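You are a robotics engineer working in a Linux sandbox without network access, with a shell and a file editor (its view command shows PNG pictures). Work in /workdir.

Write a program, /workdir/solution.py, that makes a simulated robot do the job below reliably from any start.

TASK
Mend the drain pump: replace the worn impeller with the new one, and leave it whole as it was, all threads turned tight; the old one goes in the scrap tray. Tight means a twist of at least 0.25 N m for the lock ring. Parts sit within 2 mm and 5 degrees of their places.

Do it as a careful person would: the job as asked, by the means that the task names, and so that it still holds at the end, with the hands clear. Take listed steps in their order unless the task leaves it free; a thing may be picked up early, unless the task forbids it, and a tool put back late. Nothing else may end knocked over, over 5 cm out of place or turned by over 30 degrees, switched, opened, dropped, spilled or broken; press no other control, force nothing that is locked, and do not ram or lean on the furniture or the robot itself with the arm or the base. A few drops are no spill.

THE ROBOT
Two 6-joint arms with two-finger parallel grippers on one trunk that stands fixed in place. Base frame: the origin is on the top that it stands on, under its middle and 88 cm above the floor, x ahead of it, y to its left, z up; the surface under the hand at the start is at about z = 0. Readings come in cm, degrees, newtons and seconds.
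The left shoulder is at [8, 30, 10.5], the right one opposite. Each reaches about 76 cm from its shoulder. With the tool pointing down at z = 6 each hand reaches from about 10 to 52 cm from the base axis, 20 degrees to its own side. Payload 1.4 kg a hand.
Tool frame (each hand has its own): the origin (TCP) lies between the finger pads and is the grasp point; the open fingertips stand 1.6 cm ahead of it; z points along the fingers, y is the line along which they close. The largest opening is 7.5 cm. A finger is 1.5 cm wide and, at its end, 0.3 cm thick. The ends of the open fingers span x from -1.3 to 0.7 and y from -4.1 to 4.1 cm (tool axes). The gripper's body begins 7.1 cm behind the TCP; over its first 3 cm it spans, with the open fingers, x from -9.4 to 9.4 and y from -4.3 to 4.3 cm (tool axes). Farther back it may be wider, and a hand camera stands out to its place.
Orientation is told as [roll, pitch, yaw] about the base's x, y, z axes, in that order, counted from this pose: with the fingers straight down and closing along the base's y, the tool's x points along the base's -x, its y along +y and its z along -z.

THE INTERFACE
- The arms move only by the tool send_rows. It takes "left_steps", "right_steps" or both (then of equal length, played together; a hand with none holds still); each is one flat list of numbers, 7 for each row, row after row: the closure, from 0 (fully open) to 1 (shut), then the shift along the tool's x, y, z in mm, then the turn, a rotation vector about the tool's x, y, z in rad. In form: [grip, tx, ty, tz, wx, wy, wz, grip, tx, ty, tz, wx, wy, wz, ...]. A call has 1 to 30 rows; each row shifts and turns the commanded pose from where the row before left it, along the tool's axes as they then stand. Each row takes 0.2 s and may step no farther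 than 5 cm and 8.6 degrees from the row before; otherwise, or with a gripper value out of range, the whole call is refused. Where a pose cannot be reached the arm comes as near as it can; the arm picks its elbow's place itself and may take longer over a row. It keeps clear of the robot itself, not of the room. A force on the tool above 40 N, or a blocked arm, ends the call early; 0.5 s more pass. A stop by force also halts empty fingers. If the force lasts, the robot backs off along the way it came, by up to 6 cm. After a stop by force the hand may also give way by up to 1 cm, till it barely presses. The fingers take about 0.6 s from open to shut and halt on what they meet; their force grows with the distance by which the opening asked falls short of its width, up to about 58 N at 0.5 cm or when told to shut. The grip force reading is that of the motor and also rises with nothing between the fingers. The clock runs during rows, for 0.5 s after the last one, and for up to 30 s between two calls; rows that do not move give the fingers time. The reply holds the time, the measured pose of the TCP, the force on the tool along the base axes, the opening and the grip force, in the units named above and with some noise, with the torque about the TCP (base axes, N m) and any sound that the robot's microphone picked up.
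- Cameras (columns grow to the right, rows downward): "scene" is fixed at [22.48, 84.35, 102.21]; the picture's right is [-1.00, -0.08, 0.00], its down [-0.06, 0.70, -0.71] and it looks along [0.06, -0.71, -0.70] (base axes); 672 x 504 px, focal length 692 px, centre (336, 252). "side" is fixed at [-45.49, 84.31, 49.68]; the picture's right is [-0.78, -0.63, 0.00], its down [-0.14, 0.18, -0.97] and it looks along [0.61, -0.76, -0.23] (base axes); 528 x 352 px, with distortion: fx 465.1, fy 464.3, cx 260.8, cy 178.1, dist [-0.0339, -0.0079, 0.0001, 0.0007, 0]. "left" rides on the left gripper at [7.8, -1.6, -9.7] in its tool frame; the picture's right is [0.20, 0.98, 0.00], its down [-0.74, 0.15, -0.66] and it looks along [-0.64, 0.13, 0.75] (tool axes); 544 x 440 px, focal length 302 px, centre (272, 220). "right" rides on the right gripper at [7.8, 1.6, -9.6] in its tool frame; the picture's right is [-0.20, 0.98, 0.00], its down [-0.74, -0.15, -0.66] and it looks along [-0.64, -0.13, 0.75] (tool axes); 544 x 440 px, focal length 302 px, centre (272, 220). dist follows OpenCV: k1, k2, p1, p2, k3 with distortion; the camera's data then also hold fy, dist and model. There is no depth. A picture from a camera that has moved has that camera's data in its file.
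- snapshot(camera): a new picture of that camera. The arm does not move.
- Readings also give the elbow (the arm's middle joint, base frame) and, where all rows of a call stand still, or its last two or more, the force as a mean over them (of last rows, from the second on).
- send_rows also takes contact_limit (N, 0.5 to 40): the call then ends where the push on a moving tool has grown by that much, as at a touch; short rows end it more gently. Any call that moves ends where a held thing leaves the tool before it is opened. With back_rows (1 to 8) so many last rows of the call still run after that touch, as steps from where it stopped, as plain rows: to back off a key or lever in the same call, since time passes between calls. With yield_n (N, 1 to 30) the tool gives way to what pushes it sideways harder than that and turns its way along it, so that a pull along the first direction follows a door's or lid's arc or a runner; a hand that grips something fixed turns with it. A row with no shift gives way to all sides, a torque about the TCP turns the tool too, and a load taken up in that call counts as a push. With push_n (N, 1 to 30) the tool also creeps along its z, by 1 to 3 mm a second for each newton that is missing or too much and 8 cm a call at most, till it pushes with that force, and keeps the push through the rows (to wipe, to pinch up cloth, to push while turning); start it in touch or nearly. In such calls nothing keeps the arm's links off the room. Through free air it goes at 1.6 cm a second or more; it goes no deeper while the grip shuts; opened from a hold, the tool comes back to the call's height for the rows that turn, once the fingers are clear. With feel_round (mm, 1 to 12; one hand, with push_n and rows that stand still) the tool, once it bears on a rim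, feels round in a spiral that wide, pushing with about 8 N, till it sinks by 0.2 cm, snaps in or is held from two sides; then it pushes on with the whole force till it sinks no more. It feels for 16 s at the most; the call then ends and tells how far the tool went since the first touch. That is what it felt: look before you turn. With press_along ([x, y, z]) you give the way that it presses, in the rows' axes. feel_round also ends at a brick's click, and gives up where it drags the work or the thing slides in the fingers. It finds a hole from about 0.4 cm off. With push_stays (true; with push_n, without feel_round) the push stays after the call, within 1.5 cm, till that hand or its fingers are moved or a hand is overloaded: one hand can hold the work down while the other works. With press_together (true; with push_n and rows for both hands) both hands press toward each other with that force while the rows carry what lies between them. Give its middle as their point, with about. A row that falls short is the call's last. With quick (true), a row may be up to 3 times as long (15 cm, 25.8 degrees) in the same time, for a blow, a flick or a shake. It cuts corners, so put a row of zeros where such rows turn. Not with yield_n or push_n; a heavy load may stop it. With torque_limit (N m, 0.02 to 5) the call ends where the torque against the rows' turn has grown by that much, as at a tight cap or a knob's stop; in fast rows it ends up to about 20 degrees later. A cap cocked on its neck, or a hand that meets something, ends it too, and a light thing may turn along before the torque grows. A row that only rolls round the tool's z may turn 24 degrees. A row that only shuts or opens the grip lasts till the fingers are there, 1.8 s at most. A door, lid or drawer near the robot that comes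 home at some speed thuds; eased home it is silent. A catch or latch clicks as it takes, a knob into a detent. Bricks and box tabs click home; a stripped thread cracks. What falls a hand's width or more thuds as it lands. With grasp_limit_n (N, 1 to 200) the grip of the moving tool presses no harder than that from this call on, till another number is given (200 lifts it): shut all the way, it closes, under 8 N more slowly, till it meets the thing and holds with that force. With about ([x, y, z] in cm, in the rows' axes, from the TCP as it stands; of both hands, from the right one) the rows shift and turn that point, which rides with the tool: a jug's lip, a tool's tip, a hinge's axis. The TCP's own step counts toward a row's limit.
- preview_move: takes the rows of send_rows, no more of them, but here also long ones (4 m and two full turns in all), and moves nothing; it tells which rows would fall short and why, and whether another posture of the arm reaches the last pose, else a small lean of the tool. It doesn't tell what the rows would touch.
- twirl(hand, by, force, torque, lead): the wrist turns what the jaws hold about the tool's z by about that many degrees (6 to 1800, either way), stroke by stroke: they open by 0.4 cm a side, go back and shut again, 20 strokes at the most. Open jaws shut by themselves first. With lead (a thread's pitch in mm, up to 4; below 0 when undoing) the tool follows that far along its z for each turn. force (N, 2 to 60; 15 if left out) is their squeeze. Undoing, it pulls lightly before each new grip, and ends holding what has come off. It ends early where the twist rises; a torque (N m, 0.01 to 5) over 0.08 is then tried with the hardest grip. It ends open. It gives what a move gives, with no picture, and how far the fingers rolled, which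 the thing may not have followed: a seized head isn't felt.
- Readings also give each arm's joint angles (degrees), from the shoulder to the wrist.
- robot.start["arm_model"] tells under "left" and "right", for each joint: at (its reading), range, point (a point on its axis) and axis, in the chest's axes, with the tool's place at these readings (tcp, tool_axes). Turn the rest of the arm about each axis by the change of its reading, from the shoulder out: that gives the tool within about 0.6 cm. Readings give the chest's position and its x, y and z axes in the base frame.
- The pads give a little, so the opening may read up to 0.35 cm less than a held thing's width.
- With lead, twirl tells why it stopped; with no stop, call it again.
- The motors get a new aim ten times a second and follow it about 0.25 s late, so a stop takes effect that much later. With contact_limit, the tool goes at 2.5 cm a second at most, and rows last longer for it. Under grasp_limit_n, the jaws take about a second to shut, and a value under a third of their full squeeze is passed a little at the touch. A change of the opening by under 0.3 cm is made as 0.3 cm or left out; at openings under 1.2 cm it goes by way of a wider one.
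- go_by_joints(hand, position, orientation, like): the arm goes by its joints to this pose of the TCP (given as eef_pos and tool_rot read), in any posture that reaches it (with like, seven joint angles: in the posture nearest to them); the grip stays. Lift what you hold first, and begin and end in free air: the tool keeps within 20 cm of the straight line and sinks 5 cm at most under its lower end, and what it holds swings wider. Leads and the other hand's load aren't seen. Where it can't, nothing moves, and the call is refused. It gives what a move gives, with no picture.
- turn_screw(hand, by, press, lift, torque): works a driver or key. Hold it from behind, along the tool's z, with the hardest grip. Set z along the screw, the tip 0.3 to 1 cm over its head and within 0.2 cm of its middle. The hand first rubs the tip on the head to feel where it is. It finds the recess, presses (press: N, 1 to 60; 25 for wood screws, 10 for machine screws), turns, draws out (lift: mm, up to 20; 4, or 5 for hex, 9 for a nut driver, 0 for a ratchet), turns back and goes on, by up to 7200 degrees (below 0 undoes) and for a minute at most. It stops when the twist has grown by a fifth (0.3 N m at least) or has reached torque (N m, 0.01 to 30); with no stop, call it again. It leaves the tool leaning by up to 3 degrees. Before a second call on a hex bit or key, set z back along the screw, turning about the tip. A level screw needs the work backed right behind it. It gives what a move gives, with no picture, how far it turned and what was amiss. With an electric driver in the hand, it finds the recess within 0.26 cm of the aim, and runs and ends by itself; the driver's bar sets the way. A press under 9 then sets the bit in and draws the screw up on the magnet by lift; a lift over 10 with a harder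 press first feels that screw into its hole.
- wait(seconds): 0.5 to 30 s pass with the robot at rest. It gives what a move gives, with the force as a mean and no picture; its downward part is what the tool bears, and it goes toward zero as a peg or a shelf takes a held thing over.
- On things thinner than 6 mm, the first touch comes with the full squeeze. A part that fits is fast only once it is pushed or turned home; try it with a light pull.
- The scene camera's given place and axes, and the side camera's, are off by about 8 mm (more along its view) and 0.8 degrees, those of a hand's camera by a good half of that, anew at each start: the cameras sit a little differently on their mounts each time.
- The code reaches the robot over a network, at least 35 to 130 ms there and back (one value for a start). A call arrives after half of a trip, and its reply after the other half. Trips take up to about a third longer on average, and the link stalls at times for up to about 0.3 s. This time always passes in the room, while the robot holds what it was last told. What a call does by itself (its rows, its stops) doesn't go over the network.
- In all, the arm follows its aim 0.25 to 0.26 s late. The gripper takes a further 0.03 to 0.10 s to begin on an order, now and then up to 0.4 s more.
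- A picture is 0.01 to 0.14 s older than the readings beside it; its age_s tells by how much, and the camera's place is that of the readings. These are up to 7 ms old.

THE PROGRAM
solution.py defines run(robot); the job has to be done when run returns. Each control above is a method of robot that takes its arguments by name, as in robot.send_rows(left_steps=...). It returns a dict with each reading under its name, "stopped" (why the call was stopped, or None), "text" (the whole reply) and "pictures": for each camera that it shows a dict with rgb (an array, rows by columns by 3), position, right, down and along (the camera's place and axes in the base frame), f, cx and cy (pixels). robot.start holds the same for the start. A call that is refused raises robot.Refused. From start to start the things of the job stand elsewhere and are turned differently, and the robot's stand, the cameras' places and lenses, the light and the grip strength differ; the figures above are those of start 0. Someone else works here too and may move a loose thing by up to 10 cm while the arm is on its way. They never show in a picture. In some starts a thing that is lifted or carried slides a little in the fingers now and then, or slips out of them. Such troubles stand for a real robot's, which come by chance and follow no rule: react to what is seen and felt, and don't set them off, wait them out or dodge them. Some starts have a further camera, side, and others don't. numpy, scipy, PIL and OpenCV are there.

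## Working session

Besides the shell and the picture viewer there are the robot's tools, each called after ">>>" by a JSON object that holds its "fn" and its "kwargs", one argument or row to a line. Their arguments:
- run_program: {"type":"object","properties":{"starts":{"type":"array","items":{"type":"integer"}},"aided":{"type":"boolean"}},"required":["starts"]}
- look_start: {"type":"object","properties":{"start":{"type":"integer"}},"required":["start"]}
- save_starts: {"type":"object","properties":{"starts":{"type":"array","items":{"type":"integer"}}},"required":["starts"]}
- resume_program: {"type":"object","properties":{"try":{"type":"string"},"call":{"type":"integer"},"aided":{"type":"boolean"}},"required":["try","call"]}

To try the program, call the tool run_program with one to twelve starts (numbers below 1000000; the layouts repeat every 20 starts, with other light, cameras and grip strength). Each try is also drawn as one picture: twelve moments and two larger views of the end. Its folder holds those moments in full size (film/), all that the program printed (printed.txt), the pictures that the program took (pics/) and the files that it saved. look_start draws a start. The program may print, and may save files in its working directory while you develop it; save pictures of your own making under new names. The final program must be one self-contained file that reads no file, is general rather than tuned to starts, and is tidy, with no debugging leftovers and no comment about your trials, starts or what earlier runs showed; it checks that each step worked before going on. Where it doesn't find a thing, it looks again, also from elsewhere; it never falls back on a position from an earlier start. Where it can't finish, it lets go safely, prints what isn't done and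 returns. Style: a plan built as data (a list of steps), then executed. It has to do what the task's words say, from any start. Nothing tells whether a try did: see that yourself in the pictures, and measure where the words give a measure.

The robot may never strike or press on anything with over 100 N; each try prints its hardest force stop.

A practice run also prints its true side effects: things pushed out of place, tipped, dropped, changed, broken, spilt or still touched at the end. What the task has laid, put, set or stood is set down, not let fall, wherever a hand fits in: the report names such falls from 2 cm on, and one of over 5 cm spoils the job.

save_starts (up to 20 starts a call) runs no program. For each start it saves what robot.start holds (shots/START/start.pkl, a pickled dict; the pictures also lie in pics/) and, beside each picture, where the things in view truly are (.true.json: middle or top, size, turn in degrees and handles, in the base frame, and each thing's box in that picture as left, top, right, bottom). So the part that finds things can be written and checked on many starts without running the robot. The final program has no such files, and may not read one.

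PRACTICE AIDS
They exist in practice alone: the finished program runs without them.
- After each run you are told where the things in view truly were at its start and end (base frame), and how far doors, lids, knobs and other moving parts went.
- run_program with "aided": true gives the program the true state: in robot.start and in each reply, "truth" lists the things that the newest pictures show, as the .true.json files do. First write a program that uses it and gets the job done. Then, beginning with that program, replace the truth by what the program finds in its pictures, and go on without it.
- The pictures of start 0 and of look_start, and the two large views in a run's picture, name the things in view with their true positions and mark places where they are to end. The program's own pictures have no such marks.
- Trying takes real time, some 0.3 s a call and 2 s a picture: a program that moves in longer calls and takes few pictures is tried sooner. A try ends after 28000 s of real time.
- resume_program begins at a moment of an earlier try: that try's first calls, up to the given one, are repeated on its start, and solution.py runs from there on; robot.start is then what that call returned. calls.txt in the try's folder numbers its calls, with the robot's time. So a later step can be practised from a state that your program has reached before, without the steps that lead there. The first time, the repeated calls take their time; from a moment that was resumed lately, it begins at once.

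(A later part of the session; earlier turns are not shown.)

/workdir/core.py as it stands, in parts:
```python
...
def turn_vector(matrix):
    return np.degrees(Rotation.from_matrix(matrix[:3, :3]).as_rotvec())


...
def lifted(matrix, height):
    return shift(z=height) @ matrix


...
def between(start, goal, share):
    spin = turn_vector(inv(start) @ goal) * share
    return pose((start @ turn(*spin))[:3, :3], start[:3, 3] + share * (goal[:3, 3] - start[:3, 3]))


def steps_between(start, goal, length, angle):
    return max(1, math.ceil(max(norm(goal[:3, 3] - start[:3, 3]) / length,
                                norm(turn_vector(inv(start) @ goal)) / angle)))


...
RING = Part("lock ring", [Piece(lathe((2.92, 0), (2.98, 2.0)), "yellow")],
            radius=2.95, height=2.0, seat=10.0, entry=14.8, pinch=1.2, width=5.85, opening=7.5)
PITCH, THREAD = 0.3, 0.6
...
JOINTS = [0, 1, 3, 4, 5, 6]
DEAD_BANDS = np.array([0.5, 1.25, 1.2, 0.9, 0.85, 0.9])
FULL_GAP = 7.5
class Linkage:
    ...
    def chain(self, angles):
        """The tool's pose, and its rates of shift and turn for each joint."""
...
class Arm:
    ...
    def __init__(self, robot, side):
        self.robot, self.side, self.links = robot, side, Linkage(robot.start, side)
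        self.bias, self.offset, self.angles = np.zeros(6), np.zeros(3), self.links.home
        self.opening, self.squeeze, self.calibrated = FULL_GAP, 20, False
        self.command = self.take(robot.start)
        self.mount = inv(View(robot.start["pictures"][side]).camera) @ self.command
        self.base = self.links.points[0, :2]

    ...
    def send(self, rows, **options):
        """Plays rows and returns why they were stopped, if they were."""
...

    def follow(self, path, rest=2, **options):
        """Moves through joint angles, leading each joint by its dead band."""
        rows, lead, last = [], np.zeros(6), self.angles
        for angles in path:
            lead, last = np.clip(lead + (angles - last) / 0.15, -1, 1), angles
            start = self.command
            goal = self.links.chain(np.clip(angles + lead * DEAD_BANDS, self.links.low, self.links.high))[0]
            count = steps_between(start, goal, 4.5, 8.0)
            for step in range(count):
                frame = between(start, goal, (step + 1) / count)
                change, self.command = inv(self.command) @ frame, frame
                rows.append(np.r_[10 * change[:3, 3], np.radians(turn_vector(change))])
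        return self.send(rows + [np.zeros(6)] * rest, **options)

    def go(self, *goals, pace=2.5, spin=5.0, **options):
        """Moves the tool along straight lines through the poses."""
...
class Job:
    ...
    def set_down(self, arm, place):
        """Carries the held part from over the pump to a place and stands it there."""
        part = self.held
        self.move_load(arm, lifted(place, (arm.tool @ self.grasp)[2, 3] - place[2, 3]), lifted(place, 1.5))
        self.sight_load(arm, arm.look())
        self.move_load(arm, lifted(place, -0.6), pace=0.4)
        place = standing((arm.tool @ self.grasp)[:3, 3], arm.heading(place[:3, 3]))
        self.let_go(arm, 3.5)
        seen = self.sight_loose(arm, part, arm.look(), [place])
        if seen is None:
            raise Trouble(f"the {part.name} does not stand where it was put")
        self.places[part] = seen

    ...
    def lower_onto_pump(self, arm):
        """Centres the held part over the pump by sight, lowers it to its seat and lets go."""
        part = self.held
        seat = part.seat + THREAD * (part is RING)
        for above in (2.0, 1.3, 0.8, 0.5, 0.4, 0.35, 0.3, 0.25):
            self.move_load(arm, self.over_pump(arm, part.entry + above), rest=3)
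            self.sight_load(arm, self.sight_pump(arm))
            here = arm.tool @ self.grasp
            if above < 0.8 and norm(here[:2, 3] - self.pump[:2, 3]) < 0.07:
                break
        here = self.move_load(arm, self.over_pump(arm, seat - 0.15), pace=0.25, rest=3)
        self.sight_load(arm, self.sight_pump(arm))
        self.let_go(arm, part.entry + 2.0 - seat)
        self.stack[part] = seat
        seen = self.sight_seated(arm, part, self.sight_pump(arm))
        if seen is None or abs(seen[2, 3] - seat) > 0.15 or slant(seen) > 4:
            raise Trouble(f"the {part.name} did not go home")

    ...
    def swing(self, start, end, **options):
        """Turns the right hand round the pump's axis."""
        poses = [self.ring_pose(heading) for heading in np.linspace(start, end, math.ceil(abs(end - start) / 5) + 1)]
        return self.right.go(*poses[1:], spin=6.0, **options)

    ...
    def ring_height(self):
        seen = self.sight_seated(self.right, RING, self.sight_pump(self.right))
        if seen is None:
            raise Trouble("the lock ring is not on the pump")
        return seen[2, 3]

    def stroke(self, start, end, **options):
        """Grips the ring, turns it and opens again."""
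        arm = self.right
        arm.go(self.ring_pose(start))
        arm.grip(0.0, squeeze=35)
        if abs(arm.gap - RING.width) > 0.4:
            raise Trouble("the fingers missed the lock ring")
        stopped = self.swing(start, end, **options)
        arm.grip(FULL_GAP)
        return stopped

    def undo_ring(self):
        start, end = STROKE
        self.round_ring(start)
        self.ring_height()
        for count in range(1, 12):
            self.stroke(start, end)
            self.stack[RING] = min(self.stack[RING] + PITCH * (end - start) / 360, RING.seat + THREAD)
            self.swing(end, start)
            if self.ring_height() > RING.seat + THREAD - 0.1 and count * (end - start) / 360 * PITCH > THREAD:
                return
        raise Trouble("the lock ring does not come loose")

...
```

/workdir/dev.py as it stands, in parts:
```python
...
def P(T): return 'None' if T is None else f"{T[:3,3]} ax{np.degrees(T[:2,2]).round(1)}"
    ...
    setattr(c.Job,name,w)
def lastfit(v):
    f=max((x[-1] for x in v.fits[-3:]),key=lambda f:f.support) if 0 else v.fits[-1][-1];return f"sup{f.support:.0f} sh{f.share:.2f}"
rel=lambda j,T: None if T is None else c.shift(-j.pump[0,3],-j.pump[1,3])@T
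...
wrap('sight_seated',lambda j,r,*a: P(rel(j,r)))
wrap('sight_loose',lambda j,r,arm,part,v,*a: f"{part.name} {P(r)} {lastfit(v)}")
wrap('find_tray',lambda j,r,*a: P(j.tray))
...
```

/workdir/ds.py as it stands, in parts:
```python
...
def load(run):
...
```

>>> {"fn": "run_program", "kwargs": {
  "starts": [3,9]
}}

```text
start 3: the program ran to its end; ended at 186 s after 121 calls; force stops 0; side effects: none; picture: runs/013_start3/film.png
truly, at the start (base frame, cm): coin trap middle [32.0, -5.0, 11.6], turned -90.0 degrees; inlet cover middle [32.0, -5.0, 13.0], turned -90.0 degrees; new impeller middle [30.3, 11.4, 2.7], turned -39.0 degrees; lock ring middle [32.0, -5.0, 11.0], turned -90.0 degrees; scrap top [39.0, -25.0, 1.3], turned -90.0 degrees; scrap tray middle [39.0, -25.0, 2.0], turned -90.0 degrees; wringer crank middle [34.5, 47.0, 14.5], turned to 0.0 degrees (shut 0.0, open 360.0); scrubbing brush middle [55.0, -35.0, 2.0], turned -165.0 degrees; wringer top roller middle [33.0, 47.0, 19.9], turned to -0.0 degrees (shut 0.0, open 360.0); crank washer crank middle [25.0, -41.0, 21.9], turned to -0.0 degrees (shut 0.0, open 360.0); drain pump middle [32.0, -5.0, 5.9], turned -90.0 degrees; pump board middle [33.0, -5.0, 1.0], turned -90.0 degrees; soap bar middle [58.0, -49.0, 1.7], turned -110.0 degrees; pump leaflet middle [57.0, -5.0, 14.3], turned -90.0 degrees; drawer unit top drawer middle [46.2, -47.0, -14.3], slid to 0.0 (shut 0.0, open 42.0); crank washer middle [25.0, -62.2, 12.0], turned 90.0 degrees
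truly, at the end (base frame, cm): coin trap middle [32.0, -5.0, 11.6], turned -90.0 degrees; inlet cover middle [32.0, -5.0, 13.0], turned -90.0 degrees; new impeller middle [30.3, 11.4, 2.7], turned -39.0 degrees; lock ring middle [32.0, -5.0, 11.0], turned -90.0 degrees; scrap top [39.0, -25.0, 1.3], turned -90.0 degrees; drain pump middle [32.0, -5.0, 5.9], turned -90.0 degrees; wringer crank middle [34.5, 47.0, 14.5], turned to 0.0 degrees (shut 0.0, open 360.0); scrap tray middle [39.0, -25.0, 2.0], turned -90.0 degrees; pump board middle [33.0, -5.0, 1.0], turned -90.0 degrees; wringer top roller middle [33.0, 47.0, 19.9], turned to -0.0 degrees (shut 0.0, open 360.0); pump leaflet middle [57.0, -5.0, 14.3], turned -90.0 degrees; crank washer crank middle [25.0, -41.0, 21.9], turned to -0.0 degrees (shut 0.0, open 360.0); scrubbing brush middle [55.0, -35.0, 2.0], turned -165.0 degrees
truly, parts that move: wringer crank turns from 0 (shut) to 360 (open) degrees: 0 at the start, 0 to 0 on the way, 0 at the end; wringer top roller turns from 0 (shut) to 360 (open) degrees: -0 at the start, -0 to -0 on the way, -0 at the end; crank washer crank turns from 0 (shut) to 360 (open) degrees: -0 at the start, -0 to -0 on the way, -0 at the end; drawer unit top drawer slides from 0 (shut) to 420 (open) mm: 0 at the start, 0 to 0 on the way, 0 at the end
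done 121 205s

start 9: the program ran to its end; ended at 195 s after 121 calls; force stops 0; side effects: none; picture: runs/013_start9/film.png
truly, at the start (base frame, cm): inlet cover middle [27.0, -5.0, 13.0], turned -90.0 degrees; new impeller middle [26.8, 16.1, 2.7], turned -19.0 degrees; lock ring middle [27.0, -5.0, 11.0], turned -90.0 degrees; scrap top [34.0, -25.0, 1.3], turned -90.0 degrees; scrap tray middle [34.0, -25.0, 2.0], turned -90.0 degrees; scrubbing brush middle [50.0, -35.0, 2.0], turned -165.0 degrees; wringer crank middle [29.5, 47.0, 14.5], turned to 0.0 degrees (shut 0.0, open 360.0); wringer top roller middle [28.0, 47.0, 19.9], turned to -0.0 degrees (shut 0.0, open 360.0); pump leaflet middle [53.6, -8.3, 14.3], turned -89.0 degrees; crank washer crank middle [20.0, -41.0, 21.9], turned to -0.0 degrees (shut 0.0, open 360.0); soap bar middle [53.0, -49.0, 1.7], turned -110.0 degrees; drain pump middle [27.0, -5.0, 5.9], turned -90.0 degrees; pump board middle [28.0, -5.0, 1.0], turned -90.0 degrees; crank washer middle [20.0, -62.2, 12.0], turned 90.0 degrees
truly, at the end (base frame, cm): inlet cover middle [27.0, -5.0, 13.0], turned -90.0 degrees; new impeller middle [26.8, 16.1, 2.7], turned -19.0 degrees; lock ring middle [27.0, -5.0, 11.0], turned -90.0 degrees; scrap top [34.0, -25.0, 1.3], turned -90.0 degrees; scrap tray middle [34.0, -25.0, 2.0], turned -90.0 degrees; drain pump middle [27.0, -5.0, 5.9], turned -90.0 degrees; pump leaflet middle [53.6, -8.3, 14.3], turned -89.0 degrees; wringer crank middle [29.5, 47.0, 14.5], turned to 0.0 degrees (shut 0.0, open 360.0); pump board middle [28.0, -5.0, 1.0], turned -90.0 degrees; wringer top roller middle [28.0, 47.0, 19.9], turned to -0.0 degrees (shut 0.0, open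 360.0); scrubbing brush middle [50.0, -35.0, 2.0], turned -165.0 degrees; crank washer crank middle [20.0, -41.0, 21.9], turned to -0.0 degrees (shut 0.0, open 360.0); soap bar middle [53.0, -49.0, 1.7], turned -110.0 degrees
truly, parts that move: wringer crank turns from 0 (shut) to 360 (open) degrees: 0 at the start, 0 to 0 on the way, 0 at the end; wringer top roller turns from 0 (shut) to 360 (open) degrees: -0 at the start, -0 to -0 on the way, -0 at the end; crank washer crank turns from 0 (shut) to 360 (open) degrees: -0 at the start, -0 to -0 on the way, -0 at the end
done 121 225s
```

```bash
cd /workdir; python - <<'E'
import pickle,numpy as np,cv2
np.set_printoptions(precision=2,suppress=True,linewidth=200)
im=np.full((520,1500,3),255,np.uint8)
for row,s in enumerate((3,9)):
    L=pickle.load(open(f'runs/013_start{s}/log.pkl','rb'))
    st=np.array([l[0] for l in L]);d,lead,got=(np.array([l[i] for l in L]) for i in(1,2,3))
    for j in range(6):
        o=np.array([20+250*j,220+260*row]);P=lambda x,y:tuple((o+[x*80,-y*100]).astype(int))
        for k in np.arange(0,2.6,.5): cv2.line(im,P(k,-.2),P(k,2),(220,220,220));cv2.line(im,P(0,k),P(2.7,k),(220,220,220)) if k<2.1 else 0
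        for a,b,c in zip(d[:,j]+lead[:,j],got[:,j],st):
            if abs(a)<2.7: cv2.circle(im,P(abs(a),b*np.sign(a)),2,[(0,0,255),(0,150,0),(255,0,0)][c],-1)
    for c in range(3):
        cmd=(d+lead);m=(np.abs(got)>.2)&(st==c)[:,None]
        print(s,c,'band+',np.array([np.mean((cmd-got)[m[:,j]&(d[:,j]>0),j]) for j in range(6)]),'band-',np.array([np.mean((cmd-got)[m[:,j]&(d[:,j]<0),j]) for j in range(6)]),'sd',np.array([np.std(((cmd-got)*np.sign(d))[m[:,j],j]) for j in range(6)]))
cv2.imwrite('v/a.png',im)
E
```

```text
3 0 band+ [0.56 0.81 1.14 0.6  0.78 0.85] band- [-0.11 -1.27 -0.74 -1.24 -0.48 -0.72] sd [0.27 0.28 0.34 0.38 0.21 0.17]
3 1 band+ [0.53 0.87 1.04 0.67 0.67 0.84] band- [-0.16 -1.34 -0.68 -1.14 -0.47 -0.7 ] sd [0.22 0.27 0.34 0.32 0.22 0.14]
3 2 band+ [0.65 0.84 1.13 0.76 0.84 0.98] band- [-0.29 -1.25 -0.71 -1.34 -0.62 -0.83] sd [0.19 0.3  0.29 0.33 0.16 0.16]
9 0 band+ [0.25 0.83 0.86 0.39 0.68 0.41] band- [-0.36 -1.24 -0.82 -0.88 -0.66 -0.68] sd [0.14 0.26 0.32 0.33 0.13 0.21]
9 1 band+ [0.28 0.95 0.89 0.43 0.6  0.51] band- [-0.33 -1.28 -0.91 -0.88 -0.74 -0.67] sd [0.12 0.19 0.2  0.3  0.15 0.18]
9 2 band+ [0.37 0.87 0.97 0.45 0.84 0.61] band- [-0.49 -1.24 -0.91 -0.93 -0.81 -0.78] sd [0.14 0.22 0.26 0.29 0.14 0.2 ]
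```

View /workdir/v/a.png

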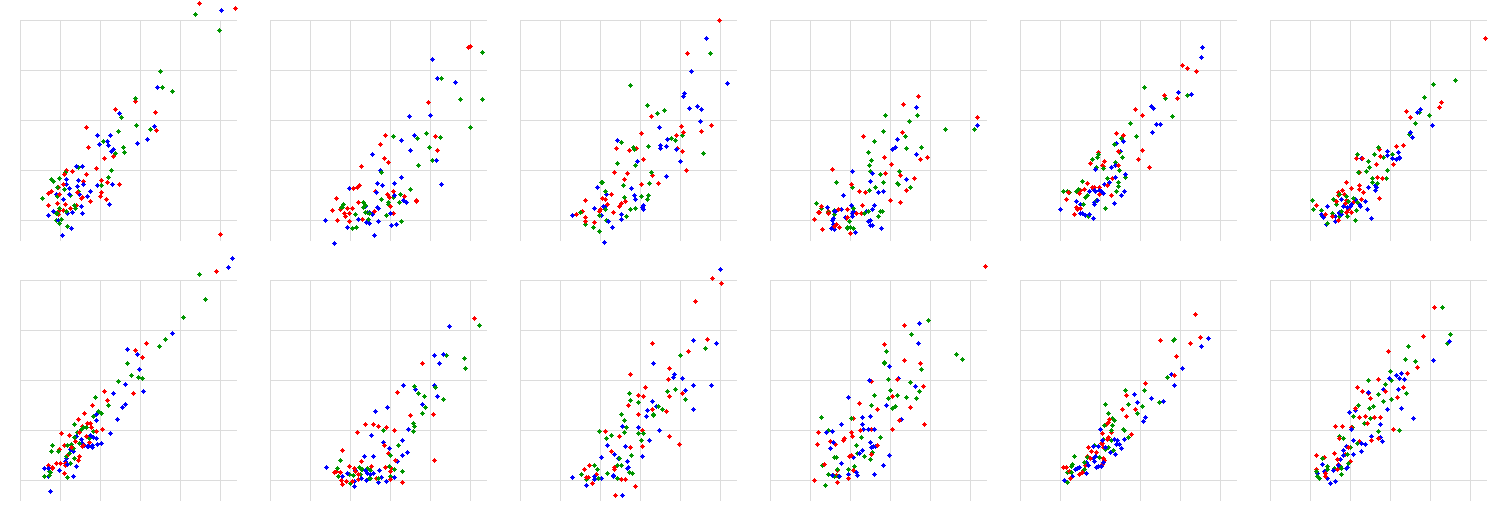

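```bash
cd /workdir; python - <<'E'
s=open('core.py').read()
s=s.replace("DEAD_BANDS = np.array([0.5, 1.25, 1.2, 0.9, 0.85, 0.9])","DEAD_BANDS = np.array([[0.35, 0.85, 1.0, 0.55, 0.65, 0.68], [0.35, 1.25, 0.8, 1.0, 0.65, 0.68]])  # up, down")
s=s.replace("""        self.opening, self.squeeze, self.calibrated = FULL_GAP, 20, False
""","""        self.opening, self.squeeze, self.calibrated, self.bands = FULL_GAP, 20, False, DEAD_BANDS.copy()
""")
a=s.index("    def follow(");b=s.index("    def go(")
s=s[:a]+'''    def follow(self, path, rest=2, touching=False, **options):
        """Moves through joint angles, leading each joint by its dead band, which moves in free air refine."""
        rows, lead, first, last = [], np.zeros(6), self.angles, self.angles
        for angles in path:
            lead, last = np.clip(lead + (angles - last) / 0.12, -1, 1), angles
            aim = np.clip(angles + lead * np.where(lead > 0, *self.bands), self.links.low, self.links.high)
            start, goal = self.command, self.links.chain(aim)[0]
            count = steps_between(start, goal, 4.5, 8.0)
            for step in range(count):
                frame = between(start, goal, (step + 1) / count)
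                change, self.command = inv(self.command) @ frame, frame
                rows.append(np.r_[10 * change[:3, 3], np.radians(turn_vector(change))])
        stopped = self.send(rows + [np.zeros(6)] * rest, **options)
        if rest and not touching and not stopped:
            lag, moved = (aim - self.angles) * lead, abs(self.angles - first) > 0.2
            for band, way in zip(self.bands, (1, -1)):
                band += 0.25 * np.clip(lag - band, -0.5, 0.5) * (moved & (lead == way))
        return stopped

'''+s[b:]
s=s.replace('''        self.ring_height()
        for count in range(1, 12):
            self.stroke(start, end)
            self.stack[RING] = min(self.stack[RING] + PITCH * (end - start) / 360, RING.seat + THREAD)
            self.swing(end, start)
            if self.ring_height() > RING.seat + THREAD - 0.1 and count * (end - start) / 360 * PITCH > THREAD:
                return
''','''        tight = self.ring_height()
        for count in range(1, 12):
            self.stroke(start, end)
            rise = count * PITCH * (end - start) / 360
            self.stack[RING] = RING.seat + min(rise, THREAD)
            self.swing(end, start)
            if self.ring_height() - tight > THREAD - 0.17 and rise > THREAD:
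                return
''')
s=s.replace("stopped = self.swing(start, end, **options)","stopped = self.swing(start, end, touching=True, **options)")
s=s.replace("lifted(place, -0.6), pace=0.4)","lifted(place, -0.6), pace=0.4, touching=True)").replace("seat - 0.15), pace=0.25, rest=3)","seat - 0.15), pace=0.25, rest=3, touching=True)")
open('core.py','w').write(s)
s=open('dev.py').read()
s=s.replace("""def lastfit(v):
    f=max((x[-1] for x in v.fits[-3:]),key=lambda f:f.support) if 0 else v.fits[-1][-1];""","""def lastfit(v,n=1):
    f=max((x[-1] for x in v.fits[-n:]),key=lambda f:f.support*f.share);""").replace("{P(r)} {lastfit(v)}","{P(r)} {lastfit(v,3)}")
open('dev.py','w').write(s)
E
echo '{}' > devcfg.json
```

```text
(no output)
```

>>> {"fn": "run_program", "kwargs": {
  "starts": [3,9],
  "aided": true
}}

```text
start 3: the program ran to its end; ended at 220 s after 130 calls; force stops 0; side effects: dp worn was dropped, not set down; picture: runs/014_start3/film.png
truly, at the start (base frame, cm): coin trap middle [32.0, -5.0, 11.6], turned -90.0 degrees; inlet cover middle [32.0, -5.0, 13.0], turned -90.0 degrees; new impeller middle [30.3, 11.4, 2.7], turned -39.0 degrees; lock ring middle [32.0, -5.0, 11.0], turned -90.0 degrees; scrap top [39.0, -25.0, 1.3], turned -90.0 degrees; scrap tray middle [39.0, -25.0, 2.0], turned -90.0 degrees; wringer crank middle [34.5, 47.0, 14.5], turned to 0.0 degrees (shut 0.0, open 360.0); scrubbing brush middle [55.0, -35.0, 2.0], turned -165.0 degrees; wringer top roller middle [33.0, 47.0, 19.9], turned to -0.0 degrees (shut 0.0, open 360.0); crank washer crank middle [25.0, -41.0, 21.9], turned to -0.0 degrees (shut 0.0, open 360.0); drain pump middle [32.0, -5.0, 5.9], turned -90.0 degrees; pump board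 middle [33.0, -5.0, 1.0], turned -90.0 degrees; soap bar middle [58.0, -49.0, 1.7], turned -110.0 degrees; pump leaflet middle [57.0, -5.0, 14.3], turned -90.0 degrees; drawer unit top drawer middle [46.2, -47.0, -14.3], slid to 0.0 (shut 0.0, open 42.0); crank washer middle [25.0, -62.2, 12.0], turned 90.0 degrees
truly, at the end (base frame, cm): coin trap middle [22.9, -31.0, 2.2], turned -139.0 degrees; inlet cover middle [28.4, -24.3, 2.7], turned -121.0 degrees; new impeller middle [30.3, 11.4, 2.7], turned -39.0 degrees; lock ring middle [22.5, -18.5, 1.9], turned -57.0 degrees; worn impeller middle [21.2, -11.2, 2.0], turned 20.0 degrees; scrap top [39.0, -25.0, 1.3], turned -90.0 degrees; scrap tray middle [39.0, -25.0, 2.0], turned -90.0 degrees; drain pump middle [32.0, -5.0, 5.9], turned -90.0 degrees; pump board middle [33.0, -5.0, 1.0], turned -90.0 degrees; pump leaflet middle [57.0, -5.0, 14.3], turned -90.0 degrees; scrubbing brush middle [55.0, -35.0, 2.0], turned -165.0 degrees; crank washer crank middle [25.0, -40.8, 21.9], turned to 0.6 degrees (shut 0.0, open 360.0); wringer top roller middle [33.0, 47.0, 19.9], turned to -0.0 degrees (shut 0.0, open 360.0); wringer crank middle [34.5, 47.0, 14.5], turned to 0.0 degrees (shut 0.0, open 360.0); soap bar middle [58.0, -49.0, 1.7], turned -110.0 degrees; drawer unit top drawer middle [46.2, -47.0, -14.3], slid to 0.0 (shut 0.0, open 42.0)
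truly, parts that move: wringer crank turns from 0 (shut) to 360 (open) degrees: 0 at the start, 0 to 0 on the way, 0 at the end; wringer top roller turns from 0 (shut) to 360 (open) degrees: -0 at the start, -0 to -0 on the way, -0 at the end; crank washer crank turns from 0 (shut) to 360 (open) degrees: -0 at the start, -0 to 0.6 on the way, 0.6 at the end; drawer unit top drawer slides from 0 (shut) to 420 (open) mm: 0 at the start, 0 to 0 on the way, 0 at the end
FAILED 130 Dropped('the worn impeller slipped from the fingers')

start 9: the program ran to its end; ended at 156 s after 73 calls; force stops 0; side effects: none; picture: runs/014_start9/film.png
truly, at the start (base frame, cm): inlet cover middle [27.0, -5.0, 13.0], turned -90.0 degrees; new impeller middle [26.8, 16.1, 2.7], turned -19.0 degrees; lock ring middle [27.0, -5.0, 11.0], turned -90.0 degrees; scrap top [34.0, -25.0, 1.3], turned -90.0 degrees; scrap tray middle [34.0, -25.0, 2.0], turned -90.0 degrees; scrubbing brush middle [50.0, -35.0, 2.0], turned -165.0 degrees; wringer crank middle [29.5, 47.0, 14.5], turned to 0.0 degrees (shut 0.0, open 360.0); wringer top roller middle [28.0, 47.0, 19.9], turned to -0.0 degrees (shut 0.0, open 360.0); pump leaflet middle [53.6, -8.3, 14.3], turned -89.0 degrees; crank washer crank middle [20.0, -41.0, 21.9], turned to -0.0 degrees (shut 0.0, open 360.0); soap bar middle [53.0, -49.0, 1.7], turned -110.0 degrees; drain pump middle [27.0, -5.0, 5.9], turned -90.0 degrees; pump board middle [28.0, -5.0, 1.0], turned -90.0 degrees; crank washer middle [20.0, -62.2, 12.0], turned 90.0 degrees
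truly, at the end (base frame, cm): coin trap middle [27.0, -5.0, 11.6], turned -89.0 degrees; inlet cover middle [27.1, -4.9, 13.0], turned -89.0 degrees; new impeller middle [26.8, 16.1, 2.7], turned -18.0 degrees; lock ring middle [19.0, -18.8, 1.9], turned -48.0 degrees; scrap top [34.0, -25.0, 1.3], turned -90.0 degrees; drain pump middle [27.0, -5.0, 5.9], turned -90.0 degrees; scrap tray middle [34.0, -25.0, 2.0], turned -90.0 degrees; pump board middle [28.0, -5.0, 1.0], turned -90.0 degrees; crank washer crank middle [20.0, -41.0, 21.9], turned to -0.0 degrees (shut 0.0, open 360.0); wringer top roller middle [28.0, 47.0, 19.9], turned to -0.0 degrees (shut 0.0, open 360.0); wringer crank middle [29.5, 47.0, 14.5], turned to 0.0 degrees (shut 0.0, open 360.0); pump leaflet middle [53.6, -8.3, 14.3], turned -89.0 degrees; scrubbing brush middle [50.0, -35.0, 2.0], turned -165.0 degrees; crank washer middle [20.0, -62.2, 12.0], turned 90.0 degrees
truly, parts that move: wringer crank turns from 0 (shut) to 360 (open) degrees: 0 at the start, 0 to 0 on the way, 0 at the end; wringer top roller turns from 0 (shut) to 360 (open) degrees: -0 at the start, -0 to -0 on the way, -0 at the end; crank washer crank turns from 0 (shut) to 360 (open) degrees: -0 at the start, -0 to -0 on the way, -0 at the end
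FAILED 73 Trouble('the lock ring does not stand where it was put')
```

```bash
cd /workdir; cat > lg.sh <<'E'
#!/bin/bash
# lg.sh run from to : compact log between call numbers
awk -v a=$2 -v b=$3 '/^#/{n=substr($1,2)+0} n>=a&&n<=b' runs/$1/log.txt | grep -v 'snap [a-z]* $' | sed -E 's/ off\[[^]]*\] bias\[[^]]*\]//; s/, / /g; s/ +/ /g; s/\[ /[/g; s/ \]/]/g' | cut -c1-${4:-230}
E
chmod +x lg.sh; ./lg.sh 014_start3 59 130 | grep -v sight_pump; ./lg.sh 014_start9 65 75 | head -20
```

```text
#59 t136 r lift_off/close_on/go n7 p[32.0 -5.32 13.96] F[4.2 2.9 1.8] T[-0.04 0.04 -0.06] g7.51/0.0 
#61 t137 r lift_off/close_on/go n3 p[32.08 -5.27 12.67] F[4.3 3.1 1.7] T[-0.03 0.05 -0.02] g7.51/0.0 
#63 t138 r lift_off/close_on/go n3 p[32.01 -5.31 12.02] F[3.9 1.5 0.4] T[-0.03 0.03 -0.06] g7.51/0.0 
#65 t140 r lift_off/close_on/go n3 p[31.9 -5.45 12.03] F[3.2 1.0 1.7] T[0.05 -0.03 0.01] g7.51/0.1 
#67 t141 r lift_off/close_on/go n3 p[31.91 -5.51 12.04] F[2.9 1.6 1.6] T[0.01 0.04 -0.02] g7.51/0.1 
#68 t143 r grip n3 p[31.89 -5.48 12.03] F[1.8 1.1 0.7] T[-0.01 0.05 -0.01] g5.81/16.2 
 sight_load sup56 sh0.51 grasp[0.28 0.01 1.43] pitch-12.6 at[0.03 -0. 10.59] ax[0.5 0.6]
#70 t146 r lift_off/move_load/go n12 p[32.28 -5.16 17.63] F[-2.5 -1.8 -2.1] T[0.0 -0.03 -0.02] g5.81/16.3 T[32.1 -5.0 11.6]y-90t0 C[32.1 -5.0 13.0]y-90t0 R[32.4 -4.6 17.3]y-50t1 
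#71 t150 r set_down/move_load/go n15 p[22.73 -18.41 3.42] F[-0.3 1.0 1.6] T[-0.06 0.07 -0.04] g5.81/16.3 R[23.0 -18.2 3.2]y-60t0 
 sight_load sup78 sh0.73 grasp[0.25 0.01 1.42] pitch-12.2 at[-9.21 -13.06 1.99] ax[0.6 0.1]
#73 t152 r set_down/move_load/go n7 p[22.63 -18.55 2.43] F[-3.8 2.6 16.6] T[-0.54 -0.19 -0.12] g5.8/16.9 R[22.8 -18.4 2.2]y-60t1 
#74 t154 r grip n3 p[22.22 -17.99 2.6] F[-5.3 2.4 18.0] T[-0.6 -0.3 -0.06] g7.45/0.0 R[22.7 -18.3 1.9]y-60t0 
#75 t155 r set_down/let_go/go n5 p[22.42 -17.72 6.14] F[0.2 -0.2 -1.9] T[0.05 -0.03 0.0] g7.51/0.1 
 sight_loose lock ring [22.34 -18.58 0.68] ax[0.1 0.3] sup118 sh0.86
== 5 set the inlet cover aside 364s
#77 t159 r lift_off/travel/go n16 p[32.02 -5.45 17.78] F[2.2 2.0 2.4] T[-0.03 0.06 -0.07] g5.0/0.0 
#79 t160 r lift_off/close_on/go n4 p[32.12 -5.33 15.67] F[3.1 1.8 2.4] T[-0.04 0.04 0.01] g5.0/0.2 
#81 t162 r lift_off/close_on/go n4 p[32.01 -5.38 14.11] F[3.7 2.6 1.7] T[-0.03 0.05 0.02] g5.0/0.1 
#83 t163 r lift_off/close_on/go n3 p[32.0 -5.39 13.55] F[3.9 3.1 1.2] T[-0.05 0.06 0.04] g5.0/0.0 
#85 t164 r lift_off/close_on/go n3 p[31.94 -5.43 13.62] F[3.7 3.2 1.9] T[-0.02 0.05 0.05] g5.0/0.1 
#87 t166 r lift_off/close_on/go n3 p[31.95 -5.46 13.62] F[2.7 3.9 1.6] T[0.02 0.03 -0.01] g5.0/0.2 
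#88 t168 r grip n3 p[31.94 -5.48 13.61] F[2.2 2.6 2.1] T[0.03 0.05 0.01] g3.1/17.2 
 sight_load sup87 sh0.61 grasp[0.36 0.02 2.18] pitch-6.9 at[-0.04 -0.06 11.39] ax[-1.8 -1.4]
#90 t171 r lift_off/move_load/go n8 p[32.39 -5.13 16.71] F[-3.5 -2.6 -2.7] T[0.02 -0.06 -0.04] g3.1/16.9 C[32.4 -4.5 16.1]y-90t2 
#91 t174 r set_down/move_load/go n16 p[28.79 -24.16 4.17] F[0.7 0.1 1.7] T[-0.02 0.03 -0.02] g3.1/17.2 C[28.9 -24.2 3.7]y-121t3 
 sight_load sup110 sh0.80 grasp[0.29 -0. 2.39] pitch-8.2 at[-3.54 -19.22 1.72] ax[2.2 0.6]
#93 t176 r set_down/move_load/go n6 p[28.35 -24.26 3.15] F[0.1 0.4 6.6] T[-0.04 -0.03 -0.04] g3.1/16.4 C[28.4 -24.3 2.8]y-121t1 
#94 t178 r grip n3 p[29.04 -24.15 2.99] F[0.9 -0.3 0.7] T[-0.04 0.04 -0.02] g5.0/0.0 C[28.4 -24.3 2.7]y-121t0 R[22.8 -18.3 1.9]y-60t0 
#95 t179 r set_down/let_go/go n5 p[29.38 -23.96 6.58] F[-0.5 -0.5 -2.4] T[0.0 -0.05 0.05] g5.0/0.1 
 sight_loose inlet cover [27.88 -24.67 0.68] ax[-0.6 0.4] sup143 sh0.81
== 6 set the coin trap aside 409s
#97 t184 r lift_off/travel/go n18 p[32.02 -5.23 15.35] F[3.2 2.8 2.8] T[-0.05 0.02 -0.06] g4.1/0.1 
#98 snap right W[32.0 -5.0 10.3]y-90t0
#99 t185 r lift_off/close_on/go n3 p[31.97 -5.34 14.68] F[3.5 2.8 1.2] T[0.0 0.04 -0.06] g4.1/0.1 
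#101 t186 r lift_off/close_on/go n3 p[31.99 -5.39 13.38] F[4.0 3.5 2.1] T[0.0 0.05 -0.03] g4.1/0.1 
#103 t187 r lift_off/close_on/go n3 p[31.84 -5.52 12.97] F[2.4 1.9 2.4] T[-0.03 0.02 -0.04] g4.1/0.0 
#105 t190 r grip n3 p[31.93 -5.51 12.96] F[2.7 2.3 2.1] T[0.01 0.03 -0.05] g2.3/16.7 
 sight_load sup74 sh0.84 grasp[0.44 0.03 2.51] pitch-9.2 at[-0.03 -0.07 10.39] ax[-0.4 -0.3]
#107 t192 r lift_off/move_load/go n6 p[32.21 -5.24 15.06] F[-4.5 -3.8 -3.1] T[0.02 -0.06 -0.03] g2.3/16.5 T[32.3 -4.7 13.8]y-90t1 
#108 t196 r set_down/move_load/go n19 p[22.56 -30.7 5.26] F[0.0 1.8 1.1] T[0.01 0.06 -0.03] g2.3/16.3 T[22.6 -31.0 4.1]y-139t4 ["right hand out of reach approached as far as the arm can: row 17 (row 17: the arm would meet the robo
#109 snap right T[22.7 -31.0 4.1]y-139t4
 sight_load sup72 sh0.83 grasp[0.28 0.02 2.67] pitch-7.4 at[-9.9 -25.77 2.54] ax[-0.6 -0.]
#110 t197 r set_down/move_load/go n8 p[22.75 -30.72 5.25] F[0.2 0.3 1.9] T[-0.01 0.05 -0.04] g2.3/16.2 T[22.8 -31.0 4.1]y-139t4 ["right hand out of reach approached as far as the arm can: row 1 (row 1: the arm would meet the robot
#111 t198 r grip n3 p[22.73 -30.71 5.21] F[0.1 0.2 1.4] T[-0.02 0.07 -0.02] g4.21/0.1 T[22.9 -31.0 2.2]y-139t0 
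#112 t200 r set_down/let_go/go n5 p[22.57 -30.7 8.16] F[0.4 0.6 -1.9] T[-0.01 -0.07 0.0] g4.21/0.1 
 sight_loose coin trap [22.14 -31.31 0.63] ax[1.6 0.3] sup87 sh0.99
== 7 put the worn impeller in the scrap tray 449s
#114 t203 r survey/travel/go n12 p[28.65 -26.49 19.12] F[-1.9 -0.8 -2.0] T[0.02 0.03 0.04] g7.51/0.0 
 find_tray [38.54 -25.83 0.35] ax[0.4 0.1]
#116 t207 r lift_off/travel/go n15 p[31.28 -5.68 15.63] F[2.7 2.7 1.6] T[-0.07 0.01 -0.03] g2.41/0.1 
#118 t208 r lift_off/close_on/go n4 p[31.37 -5.94 13.1] F[2.8 3.6 2.2] T[-0.01 0.08 -0.01] g2.41/0.0 
#120 t210 r lift_off/close_on/go n3 p[31.32 -5.97 12.56] F[1.7 2.2 10.1] T[0.03 0.14 0.09] g2.41/0.1 
#122 t211 r lift_off/close_on/go n3 p[31.3 -5.97 12.53] F[0.5 1.5 12.8] T[0.03 0.15 0.08] g2.41/0.1 
#124 t212 r lift_off/close_on/go n3 p[31.31 -5.94 12.56] F[-4.7 -4.0 3.7] T[0.01 0.09 0.06] g2.41/0.0 
#126 t213 r lift_off/close_on/go n3 p[31.32 -5.93 12.56] F[-3.7 -2.6 3.1] T[-0.01 0.12 0.05] g2.43/0.3 
#127 t215 r grip n3 p[32.28 -5.29 11.9] F[-1.9 -1.4 0.1] T[-0.04 0.03 0.03] g1.21/19.5 
 sight_load sup8 sh0.20 grasp[1.01 -0.03 3.4] pitch-11.5 at[0. -0. 8.5] ax[0. 0.]
#129 t218 r lift_off/move_load/go n9 p[32.32 -5.25 14.28] F[-1.1 -0.3 -1.6] T[0.02 -0.02 -0.02] g1.19/19.2 W[32.0 -5.0 12.4]y-91t2 ['heard: pop']
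#130 t220 r set_down/move_load/go n15 p[38.36 -20.37 13.77] F[2.0 -0.1 1.5] T[0.07 -0.01 -0.01] g0.0/14.2 R[22.5 -18.5 1.9]y-57t0 W[21.1 -11.1 2.0]y17t110 ['stopped in row 7 (right hand): the held thing left the tool; the commande
Traceback (most recent call last):
 File "/workdir/dev.py" line 76 in run
 (job.attempt(getattr(c.Job,step.__name__),*args) if hasattr(job,'attempt') else step(job,*args))
 ~~~~^^^^^^^^^^^
 File "/workdir/core.py" line 843 in scrap
 self.set_down(arm standing(position arm.heading(position)))
 ~~~~~~~~~~~~~^^^^^^^^^^^^^^^^^^^^^^^^^^^^^^^^^^^^^^^^^^^^^^^^
 File "/workdir/core.py" line 716 in set_down
 self.move_load(arm lifted(place (arm.tool @ self.grasp)[2 3] - place[2 3]) lifted(place 1.5))
 ~~~~~~~~~~~~~~^^^^^^^^^^^^^^^^^^^^^^^^^^^^^^^^^^^^^^^^^^^^^^^^^^^^^^^^^^^^^^^^^^^^^^^^^^^^^^^^^^^^^
 File "/workdir/core.py" line 697 in move_load
 self.check_load(arm arm.go(*[place @ inv(self.grasp) for place in places] **options))
 ~~~~~~~~~~~~~~~^^^^^^^^^^^^^^^^^^^^^^^^^^^^^^^^^^^^^^^^^^^^^^^^^^^^^^^^^^^^^^^^^^^^^^^^
 File "/workdir/core.py" line 648 in check_load
 raise Dropped(f"the {part.name} slipped from the fingers")
core.Dropped: the worn impeller slipped from the fingers

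#65 t146 r grip n3 p[26.81 -4.31 12.77] F[2.2 1.4 0.9] T[0.02 0.0 0.01] g5.84/16.9 
 sight_load sup58 sh0.51 grasp[0.24 0.02 2.09] pitch-10.4 at[0.07 0.06 10.48] ax[0.1 0.4]
#67 t149 r lift_off/move_load/go n12 p[26.8 -4.49 18.48] F[-2.9 -3.3 -2.9] T[0.0 -0.06 -0.03] g5.84/16.3 C[27.1 -4.9 13.0]y-89t0 R[26.9 -5.1 17.4]y-41t0 
#68 t152 r set_down/move_load/go n15 p[18.58 -18.31 6.51] F[-0.5 0.3 0.2] T[-0.01 0.01 -0.05] g5.84/16.3 R[18.8 -19.0 5.4]y-48t1 ["right hand out of reach approached as far as the arm can: row 12 (row 12: the arm would meet the ro
#69 snap right T[27.0 -5.0 11.6]y-89t0 R[19.0 -18.8 5.4]y-48t0
 sight_load sup95 sh0.83 grasp[0.22 0.01 2.07] pitch-10.1 at[-8.3 -13.91 4.25] ax[1. 0.5]
#70 t153 r set_down/move_load/go n12 p[18.85 -18.07 6.49] F[-0.1 1.1 1.2] T[-0.01 0.0 -0.01] g5.84/16.1 R[19.1 -18.8 5.4]y-48t0 ["right hand out of reach approached as far as the arm can: row 1 (row 1: the arm would meet the robot
#71 t154 r grip n3 p[18.89 -18.1 6.47] F[-0.5 0.9 1.0] T[-0.07 0.01 -0.03] g7.49/0.1 R[19.0 -18.8 1.9]y-48t0 
#72 t156 r set_down/let_go/go n5 p[18.68 -18.31 9.57] F[-1.0 0.0 -1.8] T[0.04 -0.06 0.0] g7.49/0.1 
 sight_loose lock ring None sup95 sh0.79
Traceback (most recent call last):
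 File "/workdir/dev.py" line 76 in run
 (job.attempt(getattr(c.Job,step.__name__),*args) if hasattr(job,'attempt') else step(job,*args))
 ~~~~^^^^^^^^^^^
 File "/workdir/core.py" line 836 in set_aside
 self.set_down(arm place)
 ~~~~~~~~~~~~~^^^^^^^^^^^^
 File "/workdir/core.py" line 723 in set_down
 raise Trouble(f"the {part.name} does not stand where it was put")
core.Trouble: the lock ring does not stand where it was put
```

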